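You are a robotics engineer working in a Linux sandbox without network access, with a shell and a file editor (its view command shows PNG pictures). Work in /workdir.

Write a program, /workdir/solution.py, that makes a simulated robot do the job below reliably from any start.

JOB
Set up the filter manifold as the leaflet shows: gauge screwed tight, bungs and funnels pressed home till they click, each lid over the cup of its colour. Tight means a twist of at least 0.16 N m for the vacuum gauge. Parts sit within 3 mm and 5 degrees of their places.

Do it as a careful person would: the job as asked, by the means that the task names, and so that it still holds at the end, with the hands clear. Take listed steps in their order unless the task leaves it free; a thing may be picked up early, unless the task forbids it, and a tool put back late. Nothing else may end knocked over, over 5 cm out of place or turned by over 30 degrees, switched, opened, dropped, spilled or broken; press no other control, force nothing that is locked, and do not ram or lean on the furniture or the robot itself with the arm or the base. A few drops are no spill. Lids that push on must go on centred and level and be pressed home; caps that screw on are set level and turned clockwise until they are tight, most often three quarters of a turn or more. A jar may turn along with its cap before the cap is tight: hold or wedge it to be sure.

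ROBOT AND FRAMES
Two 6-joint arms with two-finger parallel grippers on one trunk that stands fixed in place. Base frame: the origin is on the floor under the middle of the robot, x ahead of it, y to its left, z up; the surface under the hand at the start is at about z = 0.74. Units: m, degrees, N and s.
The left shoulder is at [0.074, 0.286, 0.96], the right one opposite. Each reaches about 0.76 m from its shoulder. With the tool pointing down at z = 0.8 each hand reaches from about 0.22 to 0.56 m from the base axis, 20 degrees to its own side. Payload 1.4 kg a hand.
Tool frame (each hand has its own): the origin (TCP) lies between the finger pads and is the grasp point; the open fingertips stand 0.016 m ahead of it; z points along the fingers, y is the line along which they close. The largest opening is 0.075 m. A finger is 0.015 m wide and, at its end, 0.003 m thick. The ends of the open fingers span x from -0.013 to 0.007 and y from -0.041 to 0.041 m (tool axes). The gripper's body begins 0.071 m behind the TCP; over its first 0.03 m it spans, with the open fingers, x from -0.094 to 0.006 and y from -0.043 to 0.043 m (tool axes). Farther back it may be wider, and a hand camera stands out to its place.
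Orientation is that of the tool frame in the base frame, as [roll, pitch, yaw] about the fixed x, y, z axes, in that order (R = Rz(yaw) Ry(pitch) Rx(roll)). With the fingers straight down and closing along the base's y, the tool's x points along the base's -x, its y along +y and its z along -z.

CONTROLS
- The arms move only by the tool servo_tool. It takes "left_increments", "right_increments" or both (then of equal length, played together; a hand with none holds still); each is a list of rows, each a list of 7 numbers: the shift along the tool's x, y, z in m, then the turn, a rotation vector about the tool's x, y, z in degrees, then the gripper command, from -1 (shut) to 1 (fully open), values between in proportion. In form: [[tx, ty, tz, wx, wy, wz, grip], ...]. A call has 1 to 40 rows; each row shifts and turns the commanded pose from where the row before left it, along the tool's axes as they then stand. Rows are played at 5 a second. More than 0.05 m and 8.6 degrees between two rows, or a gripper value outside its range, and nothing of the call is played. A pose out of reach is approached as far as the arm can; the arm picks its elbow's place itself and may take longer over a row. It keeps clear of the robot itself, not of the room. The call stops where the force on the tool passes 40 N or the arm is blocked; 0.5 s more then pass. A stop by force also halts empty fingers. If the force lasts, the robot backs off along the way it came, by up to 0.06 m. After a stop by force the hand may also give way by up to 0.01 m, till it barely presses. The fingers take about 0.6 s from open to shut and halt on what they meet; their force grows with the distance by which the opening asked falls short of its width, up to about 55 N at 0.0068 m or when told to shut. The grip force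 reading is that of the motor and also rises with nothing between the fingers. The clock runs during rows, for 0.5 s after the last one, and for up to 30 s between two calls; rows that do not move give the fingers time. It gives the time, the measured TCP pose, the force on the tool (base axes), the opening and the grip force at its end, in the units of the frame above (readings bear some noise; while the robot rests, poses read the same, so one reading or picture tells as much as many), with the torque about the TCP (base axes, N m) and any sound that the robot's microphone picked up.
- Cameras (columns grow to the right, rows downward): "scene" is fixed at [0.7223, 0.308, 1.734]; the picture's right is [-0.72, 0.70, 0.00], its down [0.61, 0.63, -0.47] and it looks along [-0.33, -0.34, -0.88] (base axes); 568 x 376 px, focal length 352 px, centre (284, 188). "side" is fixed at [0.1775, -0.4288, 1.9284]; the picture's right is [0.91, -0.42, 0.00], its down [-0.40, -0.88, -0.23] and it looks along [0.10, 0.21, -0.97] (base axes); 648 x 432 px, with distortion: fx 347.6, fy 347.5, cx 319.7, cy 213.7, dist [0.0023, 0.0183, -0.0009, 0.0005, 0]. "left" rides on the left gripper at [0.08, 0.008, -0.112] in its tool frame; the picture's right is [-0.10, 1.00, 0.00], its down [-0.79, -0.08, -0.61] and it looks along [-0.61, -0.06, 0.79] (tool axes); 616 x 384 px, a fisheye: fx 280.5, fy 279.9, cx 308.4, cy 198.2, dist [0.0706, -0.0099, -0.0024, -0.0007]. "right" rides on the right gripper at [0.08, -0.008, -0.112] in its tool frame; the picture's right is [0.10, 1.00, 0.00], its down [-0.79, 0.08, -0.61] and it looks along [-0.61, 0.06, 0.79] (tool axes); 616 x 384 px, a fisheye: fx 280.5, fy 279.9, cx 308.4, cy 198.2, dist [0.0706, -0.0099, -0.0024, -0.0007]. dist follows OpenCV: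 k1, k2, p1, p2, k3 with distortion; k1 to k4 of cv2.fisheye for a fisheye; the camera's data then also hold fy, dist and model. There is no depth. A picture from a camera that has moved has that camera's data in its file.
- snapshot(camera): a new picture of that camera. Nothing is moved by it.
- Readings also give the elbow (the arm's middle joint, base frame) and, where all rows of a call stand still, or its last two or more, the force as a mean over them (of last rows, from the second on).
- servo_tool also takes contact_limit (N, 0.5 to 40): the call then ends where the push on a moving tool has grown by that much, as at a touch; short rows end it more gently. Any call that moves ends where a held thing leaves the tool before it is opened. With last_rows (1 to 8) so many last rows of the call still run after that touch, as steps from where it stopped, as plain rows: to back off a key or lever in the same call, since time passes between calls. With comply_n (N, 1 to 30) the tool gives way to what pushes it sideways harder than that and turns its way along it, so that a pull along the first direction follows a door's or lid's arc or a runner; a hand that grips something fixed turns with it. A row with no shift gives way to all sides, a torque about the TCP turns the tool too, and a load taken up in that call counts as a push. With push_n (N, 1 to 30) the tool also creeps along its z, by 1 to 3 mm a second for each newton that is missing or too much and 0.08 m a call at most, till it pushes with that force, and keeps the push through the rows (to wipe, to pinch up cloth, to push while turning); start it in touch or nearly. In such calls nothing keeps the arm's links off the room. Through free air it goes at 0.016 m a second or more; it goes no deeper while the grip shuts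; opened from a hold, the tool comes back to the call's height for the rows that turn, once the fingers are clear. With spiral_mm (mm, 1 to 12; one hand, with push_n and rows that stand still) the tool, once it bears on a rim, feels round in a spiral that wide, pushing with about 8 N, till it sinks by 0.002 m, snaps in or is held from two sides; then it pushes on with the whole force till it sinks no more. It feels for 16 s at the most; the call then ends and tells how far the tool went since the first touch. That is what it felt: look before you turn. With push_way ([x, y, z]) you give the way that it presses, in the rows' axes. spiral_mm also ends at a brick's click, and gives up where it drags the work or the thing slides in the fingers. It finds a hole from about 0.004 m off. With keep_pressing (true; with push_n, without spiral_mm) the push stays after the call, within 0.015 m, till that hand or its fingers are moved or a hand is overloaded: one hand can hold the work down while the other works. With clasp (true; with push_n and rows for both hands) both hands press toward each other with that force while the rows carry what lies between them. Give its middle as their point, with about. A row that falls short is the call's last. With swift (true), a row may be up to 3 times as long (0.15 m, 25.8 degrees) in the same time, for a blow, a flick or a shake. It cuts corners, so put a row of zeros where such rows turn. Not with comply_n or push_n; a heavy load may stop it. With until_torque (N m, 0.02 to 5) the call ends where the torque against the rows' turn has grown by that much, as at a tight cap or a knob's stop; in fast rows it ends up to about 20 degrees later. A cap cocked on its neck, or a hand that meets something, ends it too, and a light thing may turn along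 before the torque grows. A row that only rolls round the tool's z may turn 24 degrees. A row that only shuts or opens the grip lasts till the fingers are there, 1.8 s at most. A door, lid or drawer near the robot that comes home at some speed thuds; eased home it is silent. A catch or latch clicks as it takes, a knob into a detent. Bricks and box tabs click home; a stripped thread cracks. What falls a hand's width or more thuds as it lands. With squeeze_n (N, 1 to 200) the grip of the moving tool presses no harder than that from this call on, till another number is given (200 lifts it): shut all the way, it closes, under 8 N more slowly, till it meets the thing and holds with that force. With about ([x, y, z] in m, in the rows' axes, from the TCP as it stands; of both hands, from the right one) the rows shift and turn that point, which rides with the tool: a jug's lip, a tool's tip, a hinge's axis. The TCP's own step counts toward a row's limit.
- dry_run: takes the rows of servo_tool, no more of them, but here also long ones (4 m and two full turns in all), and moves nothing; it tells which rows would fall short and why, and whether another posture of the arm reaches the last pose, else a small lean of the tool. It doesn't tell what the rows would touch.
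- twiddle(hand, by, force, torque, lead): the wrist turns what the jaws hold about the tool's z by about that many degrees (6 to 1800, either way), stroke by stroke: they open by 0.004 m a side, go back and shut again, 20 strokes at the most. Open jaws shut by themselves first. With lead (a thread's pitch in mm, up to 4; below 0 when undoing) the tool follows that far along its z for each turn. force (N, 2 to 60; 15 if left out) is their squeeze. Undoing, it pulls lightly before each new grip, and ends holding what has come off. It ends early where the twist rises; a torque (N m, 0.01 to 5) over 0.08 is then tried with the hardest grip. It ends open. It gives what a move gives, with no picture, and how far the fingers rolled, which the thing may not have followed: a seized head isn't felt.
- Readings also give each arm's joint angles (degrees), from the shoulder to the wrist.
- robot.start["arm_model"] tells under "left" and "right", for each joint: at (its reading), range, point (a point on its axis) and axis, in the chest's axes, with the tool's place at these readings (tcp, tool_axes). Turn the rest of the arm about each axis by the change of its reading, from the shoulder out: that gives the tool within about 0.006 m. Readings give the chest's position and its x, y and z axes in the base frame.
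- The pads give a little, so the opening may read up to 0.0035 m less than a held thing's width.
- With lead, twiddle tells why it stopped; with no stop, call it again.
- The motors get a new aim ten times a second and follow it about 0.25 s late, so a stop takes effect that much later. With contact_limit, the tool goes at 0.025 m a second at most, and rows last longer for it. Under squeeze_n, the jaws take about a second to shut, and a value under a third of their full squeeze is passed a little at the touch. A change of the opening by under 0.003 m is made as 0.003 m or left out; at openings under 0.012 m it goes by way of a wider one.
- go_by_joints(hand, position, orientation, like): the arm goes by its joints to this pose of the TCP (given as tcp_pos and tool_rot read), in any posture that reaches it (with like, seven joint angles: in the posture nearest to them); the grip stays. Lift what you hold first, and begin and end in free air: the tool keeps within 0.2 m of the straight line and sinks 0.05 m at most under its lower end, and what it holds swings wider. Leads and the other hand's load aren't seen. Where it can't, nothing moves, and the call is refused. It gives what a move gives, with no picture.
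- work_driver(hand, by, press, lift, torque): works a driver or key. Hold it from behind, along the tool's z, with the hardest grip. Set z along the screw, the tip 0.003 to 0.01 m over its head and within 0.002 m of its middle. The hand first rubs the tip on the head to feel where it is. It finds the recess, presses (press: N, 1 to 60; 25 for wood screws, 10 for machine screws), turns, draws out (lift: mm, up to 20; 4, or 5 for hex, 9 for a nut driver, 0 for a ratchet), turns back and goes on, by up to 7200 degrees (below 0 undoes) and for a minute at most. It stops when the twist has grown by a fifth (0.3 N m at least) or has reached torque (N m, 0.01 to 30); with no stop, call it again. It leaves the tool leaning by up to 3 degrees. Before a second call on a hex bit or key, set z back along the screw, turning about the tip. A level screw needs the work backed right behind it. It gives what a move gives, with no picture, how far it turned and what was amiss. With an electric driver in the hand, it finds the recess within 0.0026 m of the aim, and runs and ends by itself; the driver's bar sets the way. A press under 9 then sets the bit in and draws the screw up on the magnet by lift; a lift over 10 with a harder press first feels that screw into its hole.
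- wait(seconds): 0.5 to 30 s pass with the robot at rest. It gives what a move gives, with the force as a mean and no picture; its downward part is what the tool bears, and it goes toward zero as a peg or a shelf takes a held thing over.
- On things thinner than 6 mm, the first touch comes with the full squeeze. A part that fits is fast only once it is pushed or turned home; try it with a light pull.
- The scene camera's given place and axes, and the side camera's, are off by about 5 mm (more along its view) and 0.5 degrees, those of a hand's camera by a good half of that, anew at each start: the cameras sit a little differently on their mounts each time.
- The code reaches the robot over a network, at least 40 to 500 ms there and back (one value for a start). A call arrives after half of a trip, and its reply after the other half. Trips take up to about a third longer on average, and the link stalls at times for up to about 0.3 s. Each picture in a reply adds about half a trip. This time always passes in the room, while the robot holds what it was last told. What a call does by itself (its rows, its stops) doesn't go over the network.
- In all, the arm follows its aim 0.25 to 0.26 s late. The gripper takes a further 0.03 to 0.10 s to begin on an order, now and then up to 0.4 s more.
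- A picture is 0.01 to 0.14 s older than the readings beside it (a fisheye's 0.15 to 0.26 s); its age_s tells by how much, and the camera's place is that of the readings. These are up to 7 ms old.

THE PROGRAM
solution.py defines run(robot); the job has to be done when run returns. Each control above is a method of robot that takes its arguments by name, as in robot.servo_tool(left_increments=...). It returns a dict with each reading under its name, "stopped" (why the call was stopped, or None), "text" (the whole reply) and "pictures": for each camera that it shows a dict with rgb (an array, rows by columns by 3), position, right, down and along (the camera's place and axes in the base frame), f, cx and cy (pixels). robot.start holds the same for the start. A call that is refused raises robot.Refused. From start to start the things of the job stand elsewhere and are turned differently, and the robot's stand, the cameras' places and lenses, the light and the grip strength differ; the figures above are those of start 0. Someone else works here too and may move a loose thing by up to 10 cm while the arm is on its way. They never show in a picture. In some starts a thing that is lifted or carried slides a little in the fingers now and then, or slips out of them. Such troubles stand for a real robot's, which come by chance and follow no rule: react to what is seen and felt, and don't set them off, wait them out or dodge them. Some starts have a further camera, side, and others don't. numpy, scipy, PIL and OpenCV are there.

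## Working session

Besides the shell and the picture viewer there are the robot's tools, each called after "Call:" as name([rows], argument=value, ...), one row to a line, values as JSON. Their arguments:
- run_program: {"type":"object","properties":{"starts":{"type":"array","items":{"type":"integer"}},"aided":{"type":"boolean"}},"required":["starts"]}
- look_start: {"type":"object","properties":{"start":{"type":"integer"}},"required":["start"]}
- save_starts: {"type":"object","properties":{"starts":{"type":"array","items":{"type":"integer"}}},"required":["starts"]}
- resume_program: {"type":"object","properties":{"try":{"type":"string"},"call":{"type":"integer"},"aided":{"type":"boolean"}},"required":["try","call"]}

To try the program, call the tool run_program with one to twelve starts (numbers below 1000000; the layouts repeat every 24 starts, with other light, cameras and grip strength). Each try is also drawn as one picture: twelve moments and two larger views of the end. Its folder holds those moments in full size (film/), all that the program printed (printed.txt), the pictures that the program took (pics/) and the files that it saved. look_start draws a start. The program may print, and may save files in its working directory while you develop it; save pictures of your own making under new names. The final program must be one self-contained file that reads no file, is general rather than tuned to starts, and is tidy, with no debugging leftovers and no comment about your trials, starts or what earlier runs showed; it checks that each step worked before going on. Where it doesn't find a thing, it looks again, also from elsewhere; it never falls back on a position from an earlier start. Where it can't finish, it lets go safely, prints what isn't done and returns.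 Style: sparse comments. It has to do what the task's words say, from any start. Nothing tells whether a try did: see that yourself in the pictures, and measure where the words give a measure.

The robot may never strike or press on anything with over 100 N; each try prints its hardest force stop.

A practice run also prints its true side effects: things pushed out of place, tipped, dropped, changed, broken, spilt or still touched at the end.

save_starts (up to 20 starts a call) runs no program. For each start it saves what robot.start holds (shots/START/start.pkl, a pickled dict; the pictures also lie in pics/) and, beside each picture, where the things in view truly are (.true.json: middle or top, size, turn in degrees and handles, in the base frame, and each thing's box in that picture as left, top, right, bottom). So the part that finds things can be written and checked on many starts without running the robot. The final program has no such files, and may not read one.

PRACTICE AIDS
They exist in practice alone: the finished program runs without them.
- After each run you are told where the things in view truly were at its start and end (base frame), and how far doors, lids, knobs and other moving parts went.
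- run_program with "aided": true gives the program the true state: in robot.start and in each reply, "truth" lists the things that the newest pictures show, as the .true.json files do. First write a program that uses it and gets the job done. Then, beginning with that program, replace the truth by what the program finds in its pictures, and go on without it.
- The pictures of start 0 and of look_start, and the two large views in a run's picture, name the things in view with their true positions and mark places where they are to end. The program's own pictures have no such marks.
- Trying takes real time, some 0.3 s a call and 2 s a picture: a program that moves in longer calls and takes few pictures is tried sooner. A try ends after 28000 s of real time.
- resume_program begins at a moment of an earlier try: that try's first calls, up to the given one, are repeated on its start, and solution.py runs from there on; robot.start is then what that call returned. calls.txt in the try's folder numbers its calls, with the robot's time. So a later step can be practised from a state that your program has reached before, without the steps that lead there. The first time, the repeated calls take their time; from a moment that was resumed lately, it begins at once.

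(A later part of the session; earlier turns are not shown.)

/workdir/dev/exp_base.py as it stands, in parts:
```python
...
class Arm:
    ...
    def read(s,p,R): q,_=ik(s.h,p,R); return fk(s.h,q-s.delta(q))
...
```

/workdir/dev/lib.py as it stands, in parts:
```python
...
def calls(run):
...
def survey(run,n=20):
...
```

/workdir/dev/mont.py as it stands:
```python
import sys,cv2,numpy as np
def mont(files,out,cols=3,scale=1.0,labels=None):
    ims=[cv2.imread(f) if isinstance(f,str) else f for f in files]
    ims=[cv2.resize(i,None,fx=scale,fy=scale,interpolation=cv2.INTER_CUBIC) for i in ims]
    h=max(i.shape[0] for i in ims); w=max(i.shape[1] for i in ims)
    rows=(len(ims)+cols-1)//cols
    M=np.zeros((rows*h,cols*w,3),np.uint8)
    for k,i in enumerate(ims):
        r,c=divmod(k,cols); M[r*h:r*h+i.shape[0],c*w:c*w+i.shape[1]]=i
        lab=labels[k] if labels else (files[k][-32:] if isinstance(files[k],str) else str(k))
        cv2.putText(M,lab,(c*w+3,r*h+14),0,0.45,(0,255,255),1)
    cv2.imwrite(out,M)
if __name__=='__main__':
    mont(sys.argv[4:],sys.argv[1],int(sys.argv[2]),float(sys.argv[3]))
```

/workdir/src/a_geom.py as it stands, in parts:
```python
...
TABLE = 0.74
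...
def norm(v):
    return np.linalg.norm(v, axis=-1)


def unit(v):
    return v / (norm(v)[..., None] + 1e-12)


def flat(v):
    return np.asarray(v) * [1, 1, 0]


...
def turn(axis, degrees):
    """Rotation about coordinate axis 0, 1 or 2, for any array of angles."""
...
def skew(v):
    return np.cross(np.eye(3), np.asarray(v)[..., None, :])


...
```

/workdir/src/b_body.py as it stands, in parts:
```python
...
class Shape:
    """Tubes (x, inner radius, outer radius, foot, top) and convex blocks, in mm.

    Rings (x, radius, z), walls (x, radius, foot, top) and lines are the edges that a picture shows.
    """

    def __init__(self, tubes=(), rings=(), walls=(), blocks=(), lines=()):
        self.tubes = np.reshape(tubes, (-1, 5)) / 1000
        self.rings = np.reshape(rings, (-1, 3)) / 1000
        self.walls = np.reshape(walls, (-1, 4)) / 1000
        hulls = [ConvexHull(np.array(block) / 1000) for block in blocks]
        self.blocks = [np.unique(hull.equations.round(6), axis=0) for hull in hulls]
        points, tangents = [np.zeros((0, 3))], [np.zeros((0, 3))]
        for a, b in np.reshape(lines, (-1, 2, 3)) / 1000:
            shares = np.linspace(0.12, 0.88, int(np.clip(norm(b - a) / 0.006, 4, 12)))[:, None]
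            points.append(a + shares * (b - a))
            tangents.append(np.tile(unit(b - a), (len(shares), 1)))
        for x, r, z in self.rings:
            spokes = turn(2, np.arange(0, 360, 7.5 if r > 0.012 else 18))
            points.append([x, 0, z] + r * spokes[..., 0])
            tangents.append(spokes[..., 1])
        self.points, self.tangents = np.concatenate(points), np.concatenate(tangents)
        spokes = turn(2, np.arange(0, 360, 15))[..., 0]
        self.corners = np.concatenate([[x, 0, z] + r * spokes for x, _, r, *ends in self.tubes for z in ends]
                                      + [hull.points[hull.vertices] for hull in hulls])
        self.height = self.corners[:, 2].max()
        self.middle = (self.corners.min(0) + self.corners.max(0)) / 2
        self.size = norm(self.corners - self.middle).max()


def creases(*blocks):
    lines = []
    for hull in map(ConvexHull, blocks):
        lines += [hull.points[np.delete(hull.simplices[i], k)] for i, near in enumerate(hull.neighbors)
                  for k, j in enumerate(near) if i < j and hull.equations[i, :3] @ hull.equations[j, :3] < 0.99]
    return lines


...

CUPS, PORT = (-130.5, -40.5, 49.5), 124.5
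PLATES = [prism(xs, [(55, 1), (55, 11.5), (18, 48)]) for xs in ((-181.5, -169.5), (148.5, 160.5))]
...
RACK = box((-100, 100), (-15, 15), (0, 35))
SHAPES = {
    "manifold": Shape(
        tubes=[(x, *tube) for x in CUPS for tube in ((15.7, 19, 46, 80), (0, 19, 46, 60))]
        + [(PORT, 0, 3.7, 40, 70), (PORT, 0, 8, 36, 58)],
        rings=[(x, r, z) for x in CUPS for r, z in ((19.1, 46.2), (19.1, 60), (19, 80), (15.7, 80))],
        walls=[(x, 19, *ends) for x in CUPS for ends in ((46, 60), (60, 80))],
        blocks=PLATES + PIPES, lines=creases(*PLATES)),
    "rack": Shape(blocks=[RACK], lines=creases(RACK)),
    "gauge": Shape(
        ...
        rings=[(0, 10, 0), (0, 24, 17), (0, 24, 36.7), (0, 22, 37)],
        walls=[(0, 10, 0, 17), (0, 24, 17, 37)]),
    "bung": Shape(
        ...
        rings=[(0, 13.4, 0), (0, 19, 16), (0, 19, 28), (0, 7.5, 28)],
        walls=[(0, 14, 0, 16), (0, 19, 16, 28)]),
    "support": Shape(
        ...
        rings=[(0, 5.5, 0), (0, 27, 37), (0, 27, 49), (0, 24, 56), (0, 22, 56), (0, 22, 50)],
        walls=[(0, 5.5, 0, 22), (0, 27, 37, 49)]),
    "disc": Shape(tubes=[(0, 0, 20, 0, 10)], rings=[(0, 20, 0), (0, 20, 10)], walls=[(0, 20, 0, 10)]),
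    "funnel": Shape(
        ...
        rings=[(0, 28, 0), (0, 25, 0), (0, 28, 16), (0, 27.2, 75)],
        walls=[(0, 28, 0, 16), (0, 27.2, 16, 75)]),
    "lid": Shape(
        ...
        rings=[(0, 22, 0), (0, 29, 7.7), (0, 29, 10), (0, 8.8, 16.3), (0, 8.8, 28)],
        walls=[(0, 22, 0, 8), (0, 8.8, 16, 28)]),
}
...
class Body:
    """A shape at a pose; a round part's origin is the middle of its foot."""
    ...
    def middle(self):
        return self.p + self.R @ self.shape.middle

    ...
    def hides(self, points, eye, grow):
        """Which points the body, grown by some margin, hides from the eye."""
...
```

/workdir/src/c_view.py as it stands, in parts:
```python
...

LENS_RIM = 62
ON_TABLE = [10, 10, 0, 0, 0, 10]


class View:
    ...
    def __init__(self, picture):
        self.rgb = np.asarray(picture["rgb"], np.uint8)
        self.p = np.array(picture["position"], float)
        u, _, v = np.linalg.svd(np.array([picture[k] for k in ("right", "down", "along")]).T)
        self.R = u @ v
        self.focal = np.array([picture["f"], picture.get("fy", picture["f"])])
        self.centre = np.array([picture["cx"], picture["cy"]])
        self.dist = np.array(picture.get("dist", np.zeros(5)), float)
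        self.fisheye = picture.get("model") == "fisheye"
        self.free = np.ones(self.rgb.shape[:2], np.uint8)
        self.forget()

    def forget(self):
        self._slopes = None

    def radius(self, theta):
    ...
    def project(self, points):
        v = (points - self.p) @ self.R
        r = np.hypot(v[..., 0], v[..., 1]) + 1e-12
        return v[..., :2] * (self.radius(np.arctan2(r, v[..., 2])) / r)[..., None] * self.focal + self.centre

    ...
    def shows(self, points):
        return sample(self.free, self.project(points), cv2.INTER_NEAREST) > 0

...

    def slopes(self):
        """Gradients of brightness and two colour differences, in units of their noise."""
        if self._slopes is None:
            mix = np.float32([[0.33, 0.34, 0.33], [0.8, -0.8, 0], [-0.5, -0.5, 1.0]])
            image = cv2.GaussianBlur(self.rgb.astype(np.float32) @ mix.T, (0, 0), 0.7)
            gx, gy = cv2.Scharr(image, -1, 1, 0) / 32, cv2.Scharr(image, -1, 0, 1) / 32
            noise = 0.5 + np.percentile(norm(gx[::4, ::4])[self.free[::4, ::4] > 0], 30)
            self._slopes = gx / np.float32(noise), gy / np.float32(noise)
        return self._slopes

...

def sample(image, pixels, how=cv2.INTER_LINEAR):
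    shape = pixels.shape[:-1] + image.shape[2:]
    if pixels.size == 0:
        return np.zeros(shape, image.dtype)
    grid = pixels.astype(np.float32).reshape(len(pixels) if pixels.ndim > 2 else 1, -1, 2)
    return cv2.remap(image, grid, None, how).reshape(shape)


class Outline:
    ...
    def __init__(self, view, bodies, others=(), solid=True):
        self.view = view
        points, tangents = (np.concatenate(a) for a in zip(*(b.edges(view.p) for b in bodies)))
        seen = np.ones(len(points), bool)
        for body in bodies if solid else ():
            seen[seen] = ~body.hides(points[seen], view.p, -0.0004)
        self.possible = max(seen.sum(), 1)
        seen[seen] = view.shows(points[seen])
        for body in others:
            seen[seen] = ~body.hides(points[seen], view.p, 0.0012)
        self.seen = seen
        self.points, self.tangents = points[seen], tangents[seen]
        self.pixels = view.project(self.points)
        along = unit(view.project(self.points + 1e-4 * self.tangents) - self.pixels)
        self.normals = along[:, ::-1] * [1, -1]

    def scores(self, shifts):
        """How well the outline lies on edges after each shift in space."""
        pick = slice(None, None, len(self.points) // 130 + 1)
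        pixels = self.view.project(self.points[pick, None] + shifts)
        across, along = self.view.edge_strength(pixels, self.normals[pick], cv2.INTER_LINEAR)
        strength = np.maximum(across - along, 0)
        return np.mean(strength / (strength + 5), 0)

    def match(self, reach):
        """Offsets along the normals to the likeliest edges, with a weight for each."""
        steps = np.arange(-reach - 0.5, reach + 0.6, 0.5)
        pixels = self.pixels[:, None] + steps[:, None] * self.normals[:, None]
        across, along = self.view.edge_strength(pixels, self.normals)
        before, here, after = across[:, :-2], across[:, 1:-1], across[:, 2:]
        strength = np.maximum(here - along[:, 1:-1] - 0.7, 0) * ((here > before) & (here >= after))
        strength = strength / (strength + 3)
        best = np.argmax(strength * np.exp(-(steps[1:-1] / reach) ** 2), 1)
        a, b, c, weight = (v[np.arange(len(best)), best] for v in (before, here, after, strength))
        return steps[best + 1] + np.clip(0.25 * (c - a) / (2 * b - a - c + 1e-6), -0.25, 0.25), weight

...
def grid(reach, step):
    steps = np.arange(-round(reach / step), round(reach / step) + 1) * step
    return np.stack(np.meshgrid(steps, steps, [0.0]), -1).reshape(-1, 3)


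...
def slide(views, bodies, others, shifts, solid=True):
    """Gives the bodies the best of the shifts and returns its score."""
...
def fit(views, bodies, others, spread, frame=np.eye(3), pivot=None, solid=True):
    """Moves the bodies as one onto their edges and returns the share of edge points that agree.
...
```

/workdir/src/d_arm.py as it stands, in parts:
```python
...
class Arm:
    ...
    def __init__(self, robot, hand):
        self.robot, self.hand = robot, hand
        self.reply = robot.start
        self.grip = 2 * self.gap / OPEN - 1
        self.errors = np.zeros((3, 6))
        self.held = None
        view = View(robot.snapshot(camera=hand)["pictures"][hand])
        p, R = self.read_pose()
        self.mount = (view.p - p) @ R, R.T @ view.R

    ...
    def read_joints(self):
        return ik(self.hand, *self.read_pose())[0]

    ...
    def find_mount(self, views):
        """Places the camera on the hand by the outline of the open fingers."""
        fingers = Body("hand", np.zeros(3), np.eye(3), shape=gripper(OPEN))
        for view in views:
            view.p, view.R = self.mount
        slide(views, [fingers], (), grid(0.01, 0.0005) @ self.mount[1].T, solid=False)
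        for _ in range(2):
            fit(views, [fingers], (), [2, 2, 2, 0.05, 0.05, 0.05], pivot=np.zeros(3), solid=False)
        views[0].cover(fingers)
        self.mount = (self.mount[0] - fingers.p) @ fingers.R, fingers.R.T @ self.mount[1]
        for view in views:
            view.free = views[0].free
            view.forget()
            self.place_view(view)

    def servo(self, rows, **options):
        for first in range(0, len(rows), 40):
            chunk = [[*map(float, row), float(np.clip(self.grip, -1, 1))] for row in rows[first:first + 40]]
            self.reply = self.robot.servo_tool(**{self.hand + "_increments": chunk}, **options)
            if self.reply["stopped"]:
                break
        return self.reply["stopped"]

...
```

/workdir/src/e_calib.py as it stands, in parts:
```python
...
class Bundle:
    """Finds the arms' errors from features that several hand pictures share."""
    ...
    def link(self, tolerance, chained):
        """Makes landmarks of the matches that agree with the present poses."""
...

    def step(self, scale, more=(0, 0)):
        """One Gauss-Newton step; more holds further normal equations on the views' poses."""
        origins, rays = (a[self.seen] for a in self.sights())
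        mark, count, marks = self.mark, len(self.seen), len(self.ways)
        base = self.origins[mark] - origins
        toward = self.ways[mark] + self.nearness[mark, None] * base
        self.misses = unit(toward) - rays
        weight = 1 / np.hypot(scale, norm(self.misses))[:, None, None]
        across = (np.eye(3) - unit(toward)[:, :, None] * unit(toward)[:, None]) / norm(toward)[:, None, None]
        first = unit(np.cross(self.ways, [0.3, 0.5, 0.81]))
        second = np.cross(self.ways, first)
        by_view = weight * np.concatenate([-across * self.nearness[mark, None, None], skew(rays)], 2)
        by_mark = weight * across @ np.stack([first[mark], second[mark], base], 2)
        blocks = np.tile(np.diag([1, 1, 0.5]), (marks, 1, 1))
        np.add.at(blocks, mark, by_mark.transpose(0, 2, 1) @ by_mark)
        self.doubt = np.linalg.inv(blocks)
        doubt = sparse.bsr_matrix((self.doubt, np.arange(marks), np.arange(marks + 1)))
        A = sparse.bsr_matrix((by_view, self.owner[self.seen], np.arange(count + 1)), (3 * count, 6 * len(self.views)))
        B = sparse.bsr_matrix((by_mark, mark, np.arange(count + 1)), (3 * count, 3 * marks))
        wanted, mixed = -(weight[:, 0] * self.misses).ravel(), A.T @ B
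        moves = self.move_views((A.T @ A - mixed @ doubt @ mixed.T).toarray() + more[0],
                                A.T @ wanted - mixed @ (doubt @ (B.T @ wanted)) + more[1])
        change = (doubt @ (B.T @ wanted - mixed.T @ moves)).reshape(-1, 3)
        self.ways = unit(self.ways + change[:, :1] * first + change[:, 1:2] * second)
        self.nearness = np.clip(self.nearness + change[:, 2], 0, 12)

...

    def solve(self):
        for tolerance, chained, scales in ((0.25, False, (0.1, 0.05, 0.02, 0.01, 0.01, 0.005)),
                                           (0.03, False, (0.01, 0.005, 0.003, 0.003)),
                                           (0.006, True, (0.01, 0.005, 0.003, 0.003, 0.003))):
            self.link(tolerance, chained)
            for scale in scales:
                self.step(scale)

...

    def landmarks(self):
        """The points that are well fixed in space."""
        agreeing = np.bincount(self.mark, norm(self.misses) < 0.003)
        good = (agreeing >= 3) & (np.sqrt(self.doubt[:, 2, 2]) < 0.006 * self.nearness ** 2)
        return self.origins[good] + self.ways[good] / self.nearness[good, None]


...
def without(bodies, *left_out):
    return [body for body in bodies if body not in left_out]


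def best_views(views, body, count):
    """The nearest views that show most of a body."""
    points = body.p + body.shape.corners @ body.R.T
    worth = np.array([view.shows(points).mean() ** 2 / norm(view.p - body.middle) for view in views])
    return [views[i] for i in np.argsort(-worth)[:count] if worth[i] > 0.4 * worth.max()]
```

View /workdir/view/m1.png

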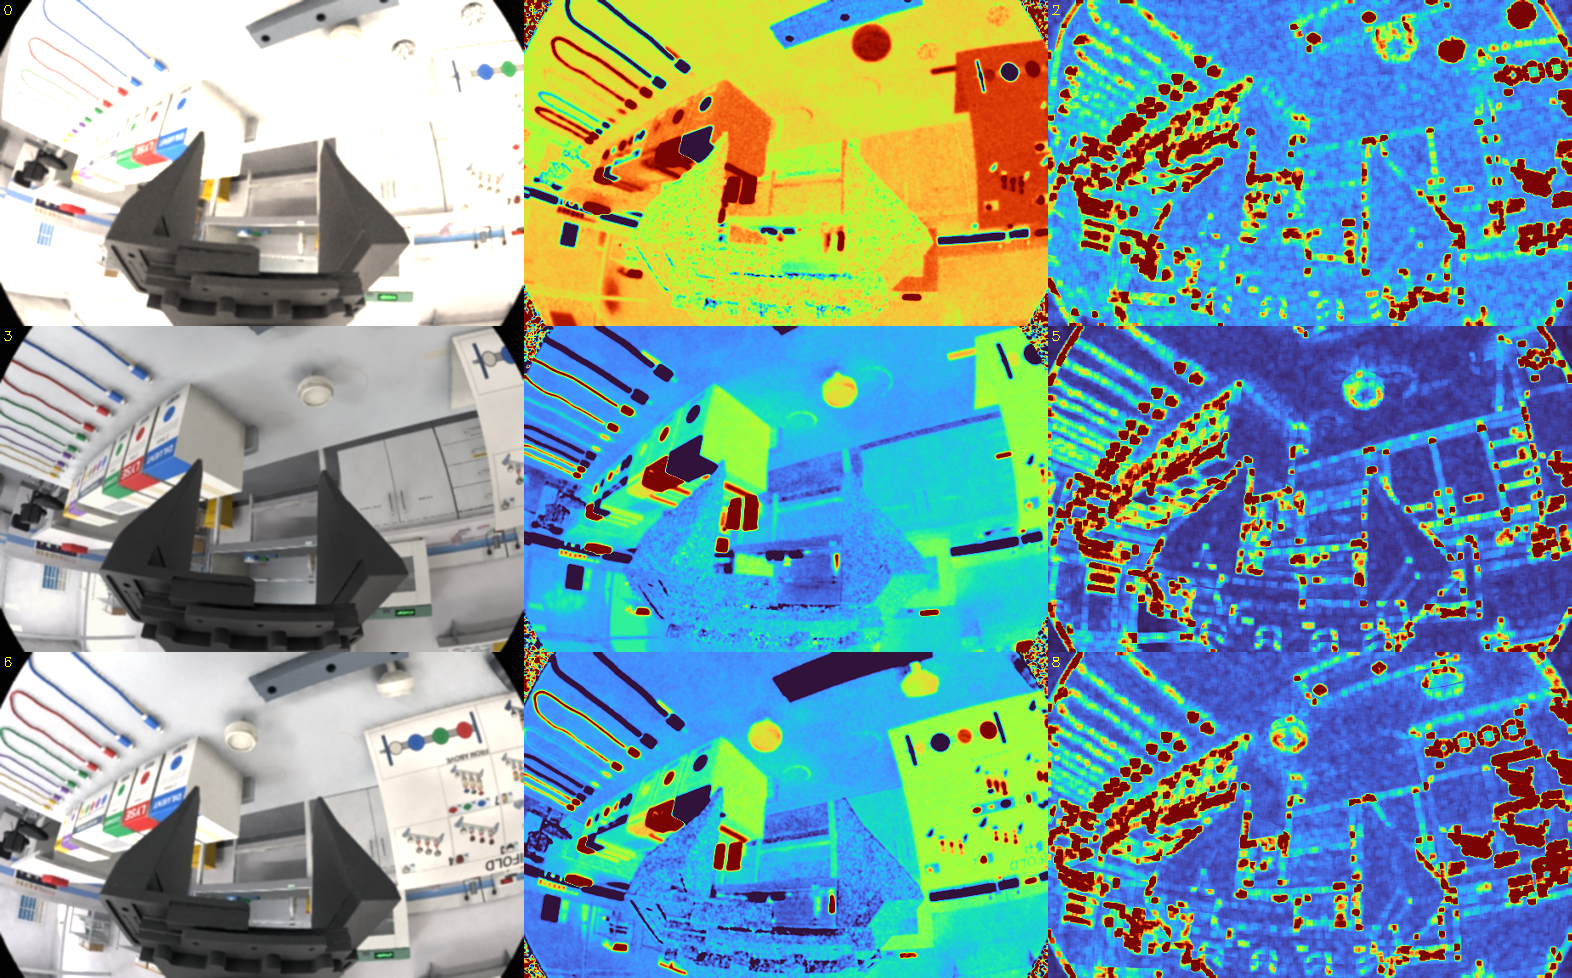

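```bash
cd /workdir; export OMP_NUM_THREADS=1 OPENBLAS_NUM_THREADS=1; python3 - <<'E'
s=open('src/c_view.py').read()
s=s.replace("        self.forget()\n\n    def forget(self):\n        self._slopes = None\n","        self.noise = 0.5 + float(np.percentile(norm(slopes(self.rgb[:150, 100:-100])[0]), 30))\n        self.paints = None\n")
a=s.index("    def slopes(self):"); b=s.index("def sample(")
s=s[:a]+'''    def painted(self, paint, points):
        if self.paints is None:
            self.paints = classify(self.rgb, self.arm.white)
        return sample(self.paints, self.project(points), cv2.INTER_NEAREST) >> PAINTS.index(paint) & 1

    def edge_strength(self, pixels, normals, grain, how):
        """Gradients across and along the edges, in units of the noise; bright grain is filled in first."""
        size = np.array(self.free.shape[::-1])
        low = np.clip(pixels.min((0, 1)) - 6 - grain, 0, size - 8).astype(int)
        high = np.clip(pixels.max((0, 1)) + 7 + grain, low + 8, size).astype(int)
        patch = self.rgb[low[1]:high[1], low[0]:high[0]]
        if grain:
            patch = cv2.morphologyEx(patch, cv2.MORPH_OPEN, cv2.getStructuringElement(cv2.MORPH_ELLIPSE, (grain, grain)))
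        gx, gy = (sample(g, pixels - low, how) for g in slopes(patch))
        nx, ny = (normals / self.noise).astype(np.float32).T[:, :, None, None]
        return [np.sqrt(np.einsum("ijk,ijk->ij", g, g)) for g in (gx * nx + gy * ny, gy * nx - gx * ny)]


def slopes(rgb):
    """Gradients of brightness and of two colour differences."""
    mix = np.float32([[0.33, 0.34, 0.33], [0.8, -0.8, 0], [-0.5, -0.5, 1.0]])
    image = cv2.GaussianBlur(cv2.transform(rgb.astype(np.float32), mix), (0, 0), 0.7)
    return cv2.Scharr(image, -1, 1, 0, scale=1 / 32), cv2.Scharr(image, -1, 0, 1, scale=1 / 32)


def classify(rgb, white):
    """One bit for each of the paints, with the table's colour taken as white."""
    image = (rgb / white).astype(np.float32)
    hue, tint, light = cv2.split(cv2.cvtColor(cv2.GaussianBlur(image, (0, 0), 1), cv2.COLOR_RGB2HSV))

    def hued(low, high, least, most=1.0):
        return ((hue - low) % 360 < high - low) & (tint > least) & (tint <= most) & (light > 0.15)

    corners = cv2.cornerMinEigenVal(image.mean(2), 5) > 0.035 ** 2
    masks = [hued(-18, 6.5, 0.3), hued(115, 165, 0.22), hued(203, 235, 0.36), hued(6.5, 21, 0.3), hued(22, 46, 0.3),
             hued(22, 65, 0.055, 0.22) & (light > 0.5), (light < 0.42) & (tint < 0.4), (light > 0.6) & (tint < 0.1),
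             corners & (tint < 0.12) & (light > 0.25), hued(190, 240, 0.07, 0.36) & (light < 0.9)]
    return sum(mask.astype(np.uint16) << bit for bit, mask in enumerate(masks))


'''+s[b:]
s=s.replace("LENS_RIM = 62\n",'LENS_RIM = 62\nPAINTS = ("red", "green", "blue", "brown", "amber", "cream", "black", "white", "speckled", "slate")\n')
s=s.replace("        self.seen = seen\n","        self.grain = 2 * round(0.85 / norm(view.p - bodies[0].p)) + 1 if bodies[0].kind == \"disc\" else 0\n")
s=s.replace("self.normals[pick], cv2.INTER_LINEAR)","self.normals[pick], self.grain, cv2.INTER_LINEAR)").replace("edge_strength(pixels, self.normals)","edge_strength(pixels, self.normals, self.grain, cv2.INTER_CUBIC)")
s=s.replace("""    grid = pixels.astype(np.float32).reshape(len(pixels) if pixels.ndim > 2 else 1, -1, 2)
    return cv2.remap(image, grid, None, how)""","""    table = pixels.astype(np.float32).reshape(len(pixels) if pixels.ndim > 2 else 1, -1, 2)
    return cv2.remap(image, table, None, how)""")
open('src/c_view.py','w').write(s)
s=open('src/d_arm.py').read().replace("            view.forget()\n","").replace("        self.held = None\n","        self.held = self.white = None\n")
s=s.replace('''    def servo(self''','''    def find_white(self, views):
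        spots = grid(0.2, 0.01) * [1, 2, 0] + [0.45, -0.25, TABLE]
        self.white = np.median(np.concatenate([sample(v.rgb, v.project(spots[v.shows(spots)])) for v in views]), 0)

    def servo(self''')
open('src/d_arm.py','w').write(s)
s=open('src/b_body.py').read()
s=s.replace("blocks=(), lines=()):","blocks=(), lines=(), paints=()):").replace("""are the edges that a picture shows.
""","""are the edges that a picture shows.
    Paints (name, x, radius, z) are rings of one colour; the name None stands for the part's own colour.
""")
s=s.replace("        self.corners = np.concatenate([[x, 0, z]","""        self.paints = {name: np.concatenate([[x, 0, z] + r * spokes for n, x, r, z in paints if n == name]) / 1000
                       for name, *_ in paints}
        self.corners = np.concatenate([[x, 0, z]""")
s=s.replace("lines=creases(*PLATES)),","lines=creases(*PLATES),\n        paints=[(colour, x, r, z) for colour, x in zip(COLOURS, CUPS) for r, z in ((19, 53), (10, 60))]),")
s=s.replace("CUPS, PORT =",'COLOURS = ("red", "green", "blue")\nCUPS, PORT =')
s=s.replace("lines=creases(RACK)),",'lines=creases(RACK), paints=[("slate", x, 10, 35) for x in (-85, -35, 35, 85)]),')
s=s.replace("(0, 24, 17, 37)]),",'(0, 24, 17, 37)],\n        paints=[("black", 0, 24, 26), ("black", 0, 18, 17), ("white", 0, 14, 37)]),')
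s=s.replace("(0, 19, 16, 28)]),",'(0, 19, 16, 28)],\n        paints=[("brown", 0, 14, 28), ("brown", 0, 19, 22), ("brown", 0, 13.6, 8)]),')
s=s.replace("(0, 27, 37, 49)]),",'(0, 27, 37, 49)],\n        paints=[("cream", 0, 14, 50), ("cream", 0, 27, 43), ("cream", 0, 19, 33)]),')
s=s.replace('''Shape(tubes=[(0, 0, 20, 0, 10)], rings=[(0, 20, 0), (0, 20, 10)], walls=[(0, 20, 0, 10)]),''','''Shape(
        tubes=[(0, 0, 20, 0, 10)], rings=[(0, 20, 0), (0, 20, 10)], walls=[(0, 20, 0, 10)],
        paints=[("speckled", 0, 7, 10), ("speckled", 0, 15, 10)]),''')
s=s.replace("(0, 27.2, 16, 75)]),",'(0, 27.2, 16, 75)],\n        paints=[("black", 0, 28, 8), ("black", 0, 25, 8), ("amber", 0, 27.2, 40), ("amber", 0, 27.2, 65)]),')
s=s.replace("(0, 8.8, 16, 28)]),",'(0, 8.8, 16, 28)],\n        paints=[(None, 0, 25, 10), (None, 0, 14, 10), (None, 0, 16, 0)]),')
open('src/b_body.py','w').write(s)
E
cat > src/f_detect.py <<'E'


# ---------------------------------------------------------------- finding things

CELL = 0.004
BENCH = np.stack(np.meshgrid(np.arange(0.1, 0.9, CELL), np.arange(-1.0, 0.5, CELL), [TABLE]), -1)[:, :, 0]
# For each kind: the paint that gives it away, that paint's height and radius, and the tilts at which it rests.
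LOOKS = {"gauge": ("black", 0.027, 0.026, (0, 180, 52, 90)), "bung": ("brown", 0.02, 0.018, (0, 180, 71, 90)),
         "support": ("cream", 0.04, 0.024, (0, 58, 90, 180)), "disc": ("speckled", 0.009, 0.018, (0,)),
         "funnel": ("amber", 0.03, 0.028, (90, 0, 180)), "lid": (None, 0.012, 0.026, (0, 138, 180)),
         "rack": ("slate", 0.025, 0.06, (0,))}


def paint_map(views, paint, height, radius):
    """For each cell of the bench, how much of this paint the views show round it at that height."""
    points = BENCH + height * Z
    total, weight = np.zeros((2, *BENCH.shape[:2]), np.float32)
    for view in views:
        steepness = (view.p[2] - points[..., 2]) / norm(points - view.p)
        rows, columns = (np.nonzero(np.any(steepness > 0.42, axis))[0] for axis in (1, 0))
        window = np.ix_(rows, columns)
        share = view.shows(points[window]) * np.maximum(steepness[window] - 0.42, 0) ** 2
        total[window] += share * view.painted(paint, points[window])
        weight[window] += share
    inner, outer = (cv2.GaussianBlur(total / (weight + 0.002), (0, 0), k * radius / CELL) for k in (0.65, 1.6))
    return inner - 0.7 * outer


def peaks(values, count):
    tops = np.argwhere((values == cv2.dilate(values, np.ones((9, 9), np.uint8))) & (values > 0.05))
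    return [BENCH[i, j] for i, j in sorted(tops, key=lambda top: -values[tuple(top)])[:count]]


def resting(kind, spot, tilt=0, yaw=0, colour=None):
    """A body on the table with its middle over the spot."""
    shape, R = SHAPES[kind], turn(2, yaw) @ turn(1, tilt)
    return Body(kind, flat(spot - R @ shape.middle) + (TABLE - np.min(shape.corners @ R[2])) * Z, R, colour)


def paint_share(views, body, others):
    shares = []
    for paint, points in body.shape.paints.items():
        points, hits, count = body.p + points @ body.R.T, 0, 0
        for view in views:
            seen = view.shows(points)
            for cover in [body, *others]:
                seen[seen] = ~cover.hides(points[seen], view.p, -0.0004)
            hits, count = hits + view.painted(paint or body.colour, points[seen]).sum(), count + seen.sum()
        if count > 3:
            shares.append(hits / count)
    return np.sqrt(np.mean(shares) * np.min(shares)) if shares else 0.0


def rate(views, body, others):
    """How sure it is that the body is there, from 0 to 1."""
    edges = slide(views, [body], others, np.zeros((1, 3)))
    return edges * min(1.0, 0.1 + 1.2 * paint_share(views, body, others))


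def identify(views, kind, spot, colour, others, tilts, spread=ON_TABLE):
    """The likeliest pose of a part near the spot."""
    views = best_views(views, resting(kind, spot), 3)
    guesses = []
    for tilt in tilts:
        bodies = [resting(kind, spot, tilt, yaw, colour) for yaw in range(0, 360, 15 if tilt % 180 else 360)]
        for body in bodies:
            body.quality = slide(views[:2], [body], others, grid(0.016, 0.002))
            body.quality *= 0.1 + paint_share(views[:2], body, others)
        for body in sorted(bodies, key=lambda b: -b.quality)[:3]:
            fit(views, [body], others, spread)
            body.quality = rate(views, body, others) * (1 if tilt == tilts[0] else 0.9)
            guesses.append(body)
        if max(body.quality for body in guesses) > SURE[kind]:
            break
    return max(guesses, key=lambda b: b.quality)


SURE = dict.fromkeys(LOOKS, 0.9)


def detect(views, kind, colour=None, others=(), count=5, tilts=None, spread=ON_TABLE):
    paint, height, radius, all_tilts = LOOKS[kind]
    return [identify(views, kind, spot, colour, others, tilts or all_tilts, spread)
            for spot in peaks(paint_map(views, paint or colour, height, radius), count)]
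E
cat > dev/t9.py <<'E'
from lib import *
import collections
S=collections.defaultdict(lambda:([],[]))
for run in sys.argv[1:]:
    arms,views,T=survey(run); B=Bundle(arms,views); B.solve(); t0=time.time()
    for a in arms: a.find_white([v for v in views if v.arm is a])
    for v in views:
        for kind,col in [('gauge',None),('bung',None),('support',None),('disc',None)]+[('lid',c) for c in COLOURS]:
            for b in detect([v],kind,col,count=3,tilts=(0,),spread=[10,10,4,1,1,0]):
                d=min([norm(flat(b.p-t['centre'])) for t in T if t['name'].endswith(kind) and (not col or col in t['name'])]+[9])
                S[kind][int(d>.04)].append(b.quality)
    print(time.time()-t0)
for k,(a,b) in S.items(): print(k); print('  true ',np.histogram(a,np.arange(0,.9,.05))[0]); print('  false',np.histogram(b,np.arange(0,.9,.05))[0])
E
python3 dev/t9.py 009_start{0,1,4,14,21}
```

```text
7.05526876449585
6.6012866497039795
6.565698623657227
6.584124565124512
6.766972303390503
gauge
  true  [0 0 0 0 0 0 0 0 0 0 0 0 0 0 0 0 0]
  false [240  18   5   4   5   6   2   2   0   1   4   3   2   0   0   0   0]
bung
  true  [ 1  0  1  0  2  2  0  1  0  7  4 13 40 54 12  0  0]
  false [16 13  1  0  0  0  0  0  0  0  0  0  0  0  0  0  0]
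support
  true  [ 0  0  3  3  3  0  3  4 20 25  6  1  0  0  0  0  0]
  false [22 26 46 67 39  5  1  0  3  1  0  0  0  0  0  0  0]
disc
  true  [ 0  0  0  0  0  0  1  2  7 22 40 19  5  0  0  0  0]
  false [15 29 37 34 35 23  9 11  8  1  1  1  0  0  0  0  0]
lid
  true  [ 1  0  1  1  0  0  0  0  2  8 15 51 57  1  0  0  0]
  false [ 27  66 100 108  69  20  14   6   6   2   0   0   0   0   0   0   0]
```

```bash
cd /workdir; export OMP_NUM_THREADS=1 OPENBLAS_NUM_THREADS=1; cp src/e_calib.py dev/e_calib_anchor.txt; python3 - <<'E'
s=open('src/e_calib.py').read()
a=s.index("    def solve(self):"); b=s.index("    def landmarks")
s=s[:a]+'''    def solve(self, sightings=()):
        """Sightings are pairs of a view and a standing part that was found in this view alone."""
        sightings = [(self.views.index(view), unit(body.middle - view.p) @ view.R, TABLE + body.shape.middle[2],
                      f"{body.colour} {body.kind}") for view, body in sightings]
        for tolerance, chained, scales in ((0.25, False, (0.1, 0.1, 0.05, 0.05, 0.02, 0.02, 0.01, 0.01, 0.005)),
                                           (0.03, False, (0.01, 0.005, 0.003, 0.003)),
                                           (0.006, True, (0.01, 0.005, 0.003, 0.003, 0.003))):
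            self.link(tolerance, chained)
            for scale in scales:
                self.step(scale, self.ties(sightings, scale / 5) if sightings else (0, 0))

    def ties(self, sightings, scale):
        """Normal equations that draw the sightings of each part together."""
        owner, rays, heights, names = map(np.array, zip(*sightings))
        origins = np.array([self.views[i].p for i in owner])
        rays = np.array([self.views[i].R @ ray for i, ray in zip(owner, rays)])
        rays *= ((heights - origins[:, 2]) / rays[:, 2])[:, None]
        spots, J = origins + rays, np.zeros((len(rays), 3, len(self.views), 6))
        for row, i, ray in zip(J, owner, rays):
            row[:, i] = (np.eye(3) - np.outer(ray / ray[2], Z)) @ np.hstack([np.eye(3), -skew(ray)])
        J, apart = J.reshape(len(rays), 3, -1), norm(spots[:, None] - spots)
        same = (names[:, None] == names) & (owner[:, None] != owner) & (apart < 0.006 + 2 * scale)
        weights = same / (scale ** 2 + apart ** 2) * 4 / (1 + same.sum(0) + same.sum(1)[:, None])
        pulled = np.tensordot(np.diag(weights.sum(0)) - weights, J, 1)
        return np.tensordot(J, pulled, ([0, 1], [0, 1])), -np.tensordot(spots, pulled, 2)

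'''+s[b:]
s=s.replace("def step(self, scale, more=(0, 0)):","def step(self, scale, more):")
s+='''

def calibrate(arms, views):
    for arm in arms:
        own = [view for view in views if view.arm is arm]
        arm.find_mount(own)
        arm.find_white(own)
    bundle = Bundle(arms, views)
    bundle.solve()
    kinds = [("gauge", None), ("bung", None), ("support", None), ("disc", None)] + [("lid", c) for c in COLOURS]
    bundle.solve([(view, body) for view in views for kind, colour in kinds
                  for body in detect([view], kind, colour, count=3, tilts=[0], spread=[10, 10, 6, 1, 1, 0])
                  if body.quality > 0.42])
    return bundle.landmarks()
'''
open('src/e_calib.py','w').write(s)
s=open('src/f_detect.py').read().replace("grid(0.016, 0.002))","grid(0.016 if tilt else 0.024, 0.002))"); open('src/f_detect.py','w').write(s)
E
cat > dev/t7.py <<'E'
from lib import *
np.set_printoptions(precision=1)
for run in sys.argv[1:]:
    arms,views,T=survey(run); t=time.time(); L=calibrate(arms,views); print(run,'t',round(time.time()-t,1),len(L))
    W=[Body(t['name'].split()[-1],[*t['centre'][:2],.74],turn(2,t['yaw'])) for t in T if t['tilt']==0 and t['name'].split()[-1] in('bung','lid','support','manifold','disc')]; P0=np.array([b.p for b in W])
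    for b in W:
        vs=best_views(views,b,4); slide(vs,[b],(),grid(.024,.002)); b.quality=fit(vs,[b],without(W,b),ON_TABLE)
    print(np.array([b.quality for b in W])*100); print(((np.array([b.p for b in W])-P0)*1000).T[:2])
    for a in arms: print(a.errors.ravel(),np.std([v.play for v in views if v.arm is a],0))
    pickle.dump(({a.hand:(a.errors,a.mount,a.white) for a in arms},[v.play for v in views],L),open(f'/workdir/dev/cal_{run}.pkl','wb'))
E
python3 dev/t7.py 009_start{0,1,4,14,21}
```

```text
009_start0 t 10.3 224
[68.6 67.6 68.3 81.9 64.7 67.1 80.7 64.  66.1 85.  92.9 90.3 85.9]
[[ 3.7 10.8  7.3 -0.2 12.4  5.3 -5.5  8.  11.  -3.5 -1.8 -4.1  2.5]
 [ 7.4  6.3 10.9  4.3  1.8  9.5  8.9 10.4  3.4  6.  10.   5.6  4.9]]
[-0.6  0.6 -0.9  0.5 -0.  -1.9  0.  -0.1 -0.4 -0.6 -0.1  0.  -0.5  0.3  0.1  0.8  0.3 -0. ] [0.4 0.4 0.2 0.5 0.8 0.4]
[ 1.8  0.4 -1.5  0.   1.  -0.5  0.   0.2 -0.7 -0.5 -0.3  0.  -0.3  0.  -0.1  0.3 -0.2 -0. ] [0.6 0.6 0.6 1.  0.6 0.4]
009_start1 t 11.4 246
[59.7 65.8 72.5 88.2 66.3 64.4 49.2 65.6 61.5 47.8 90.6 92.6 91.7]
[[ 3.4  4.4  4.8  3.5  4.2  1.6 -0.1  6.   1.3 -2.9  3.1  1.4  3. ]
 [-0.2 -1.6 -0.8 -1.7  1.7  3.3  3.3  0.1  0.4 -1.4 -1.4 -1.6 -1.9]]
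[-0.8  0.2 -0.1 -0.5 -1.1 -0.2  0.   0.1 -0.2 -0.6 -0.2  0.  -0.4  0.8  0.2  0.4  0.1 -0.5] [0.7 0.4 0.4 0.7 1.3 0.5]
[ 0.7  0.3 -1.  -0.4  0.7 -0.2  0.   0.5 -0.6 -0.7 -0.1  0.  -0.9  0.2  0.   0.2  0.1 -0.2] [0.7 0.3 0.3 0.5 0.6 0.4]
009_start4 t 12.7 239
[75.4 69.9 81.5 77.4 75.9 79.  65.  64.1 84.9 82.6 77.5 85.6]
[[ 1.5  1.8  1.4  2.  -0.2  1.6 -1.  -0.1  1.6 -0.4  1.5  1.6]
 [ 0.7  2.6  2.   0.2  1.8  1.   4.7  2.7  1.   0.2 -0.2  0.2]]
[ 0.3 -0.2  0.  -0.5  0.4  0.8  0.   0.2 -0.1 -0.3 -0.1  0.  -0.2  0.1  0.1  0.1  0.8 -0.1] [0.4 0.8 0.7 0.7 1.5 0.6]
[-0.2 -0.  -0.4 -0.3 -0.3  0.5  0.   0.3 -0.1 -0.2 -0.1  0.  -0.9  0.4  0.2  0.9 -0.5 -0.2] [0.5 0.4 0.4 0.5 0.4 0.4]
009_start14 t 10.7 244
[60.8 64.  61.1 76.2 64.5 70.4 82.2 64.9 72.9 78.4 92.1 92.5 93. ]
[[ -8.8  -8.4  -8.8 -10.4  -9.3 -10.2 -11.3  -7.5  -8.3 -11.7 -11.4 -12.3 -11. ]
 [  2.6   3.3   1.7   1.9   4.1   3.7   1.5   2.1   2.5   1.7   2.    1.8   2.4]]
[ 0.5  0.5 -0.6  0.8  0.9  1.1  0.  -0.2 -0.2 -0.1 -0.2  0.  -0.4  0.2  0.   0.3 -0.2 -0.2] [0.4 0.4 0.4 0.6 1.1 0.7]
[ 0.1  0.3 -0.7  0.8 -0.2  0.4  0.   0.2 -0.3  0.3 -0.   0.  -0.7  0.5  0.   0.3 -0.2 -0.3] [0.5 0.4 0.4 0.6 0.3 0.3]
009_start21 t 11.9 204
[58.  66.  71.4 85.  33.8 69.4 20.8 78.5 80.  95.  72.2 89.2]
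[[-10.7 -24.1 -18.6  -2.2 -25.5  -4.  -26.2 -25.    3.7 -14.2   6.7  10.9]
 [-18.5 -17.5  -9.8 -10.7 -10.6 -23.  -17.4 -10.2 -15.1 -13.1  -9.3 -15.9]]
[ 2.2 -0.7 -2.6 -0.4  0.4 -0.6  0.   1.  -0.6  0.3  0.4  0.   2.1  1.5 -0.6  0.3  0.4 -0.8] [0.8 0.3 0.3 0.9 1.4 0.5]
[-2.6  0.9 -0.4  1.3 -0.8 -1.   0.  -0.6 -0.   1.3  0.1  0.   0.1  0.4  0.1 -0.1 -0.8 -0.3] [1.1 0.2 0.4 1.  0.7 0.7]
```

```bash
cd /workdir; export OMP_NUM_THREADS=1 OPENBLAS_NUM_THREADS=1; cat > dev/t10.py <<'E'
from lib import *
np.set_printoptions(precision=2)
ims=[]
for run in sys.argv[1:]:
    arms,views,T=survey(run); C=calls(run); print(run,C[0][2]['chest position'],C[0][2]['chest axes'])
    for a in arms:
        print(a.read_joints()-np.delete(a.reply[a.hand+'_joint angles'],2),a.mount[0]*1000)
    B=Bundle(arms,views); B.solve()
    for a in arms: print(a.errors.ravel())
    side=(B.owner[B.seen]>=10); both=(np.bincount(B.mark,side)>0)&(np.bincount(B.mark,~side)>0); print('cross-arm marks',both.sum(),np.sort(1/(B.nearness[both]+1e-3)).round(1)[::3], (B.nearness==0).sum())
    if run[-2:]=='21':
      for i in (4,5,7,12,14,15):
        v=views[i]; im=v.rgb[...,::-1].copy(); k=B.owner[B.seen]==i
        for r,m,e in zip(B.rays[B.seen[k]],B.mark[k],norm(B.misses[k])*280):
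            cv2.circle(im,tuple(v.project(v.p+v.R@r).round().astype(int).tolist()),4 if both[m] else 2,(0,255,0) if e<.6 else (0,0,255),1)
        ims.append(im)
mont(ims,'/workdir/view/m1.png',3,.85)
E
python3 dev/t10.py 009_start{0,14,21}
```

```text
009_start0 [-0.0001, 0.0002, 0.96] [[1.0, -0.0004, 0.0], [0.0004, 1.0, 0.0], [0.0, 0.0, 1.0]]
[ 0.    0.03  0.12 -0.04 -0.    0.1 ] [  80.58    6.42 -113.93]
[-0.03 -0.08 -0.02 -0.    0.01 -0.04] [  79.82   -8.44 -113.64]
[-0.69  1.19  0.47 -0.   -0.08 -1.9   0.   -0.09  0.08 -0.48  0.17  0.    0.13  0.08  0.06  0.84 -0.06  0.1 ]
[ 1.58  1.16 -0.16 -0.55  1.11 -0.51  0.   -0.06 -0.21 -0.32 -0.03  0.   -0.07  0.1  -0.    0.09 -0.47 -0.1 ]
cross-arm marks 162 [0.4 0.5 0.5 0.5 0.5 0.5 0.5 0.5 0.5 0.5 0.5 0.5 0.5 0.5 0.5 0.5 0.6 0.6 0.6 0.6 0.6 0.6 0.6 0.7 0.7 0.7 0.7 0.7 0.7 0.7 0.7 0.7 0.8 0.8 0.8 0.8 0.8 0.8 0.8 0.8 0.8 0.8 0.8 0.8 0.8 0.9 0.9 2.  2.3
 2.4 3.5 4.1 4.2 4.8] 0
009_start14 [-0.0, 0.0001, 0.96] [[1.0, -0.0004, 0.0], [0.0004, 1.0, 0.0], [0.0, 0.0, 1.0]]
[ 0.06 -0.07 -0.   -0.03 -0.   -0.04] [  81.07    9.61 -114.7 ]
[-0.03  0.05 -0.03 -0.02 -0.01 -0.03] [  78.68   -7.12 -108.22]
[ 0.41  0.46  0.41  0.58  0.85  1.07  0.    0.02 -0.04 -0.34 -0.05  0.   -0.27  0.22  0.06  0.32 -0.07 -0.21]
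[ 0.06  0.71 -0.14  0.6  -0.18  0.35  0.    0.2   0.01  0.16  0.12  0.   -0.56  0.36  0.07  0.33 -0.26 -0.19]
cross-arm marks 191 [0.5 0.5 0.5 0.5 0.5 0.5 0.5 0.5 0.5 0.5 0.5 0.6 0.6 0.6 0.6 0.6 0.6 0.6 0.6 0.6 0.6 0.6 0.6 0.6 0.6 0.6 0.6 0.6 0.6 0.6 0.6 0.6 0.7 0.7 0.7 0.7 0.7 0.7 0.7 0.7 0.7 0.7 0.8 0.8 0.8 0.8 0.8 0.8 0.8
 0.9 0.9 0.9 0.9 0.9 1.3 2.3 2.4 2.5 2.6 2.7 3.6 4.3 4.7 4.9] 0
009_start21 [-0.0001, -0.0002, 0.9601] [[1.0, -0.0004, 0.0], [0.0004, 1.0, 0.0], [0.0, 0.0, 1.0]]
[ 0.   -0.03 -0.    0.03  0.    0.  ] [  80.5     3.75 -110.72]
[-0.01  0.05 -0.07  0.02 -0.05 -0.  ] [  82.51   -5.04 -113.82]
[ 1.97 -0.84 -3.14 -0.16  0.38 -0.59  0.    0.99 -0.65  0.38  0.4   0.    1.25  0.45 -0.48  0.14  0.77 -0.22]
[-2.34  0.72 -1.25  1.65 -0.81 -1.01  0.   -0.06 -0.37  0.44  0.09  0.   -0.14  0.51  0.11  0.24 -0.55 -0.38]
cross-arm marks 126 [0.5 0.5 0.5 0.5 0.6 0.6 0.6 0.6 0.6 0.6 0.6 0.6 0.6 0.6 0.6 0.6 0.6 0.7 0.7 0.7 0.7 0.7 0.7 0.7 0.7 0.8 0.8 0.8 0.8 0.8 0.8 0.9 0.9 1.2 2.  2.4 2.6 2.7 2.9 3.6 3.9 4. ] 0
```

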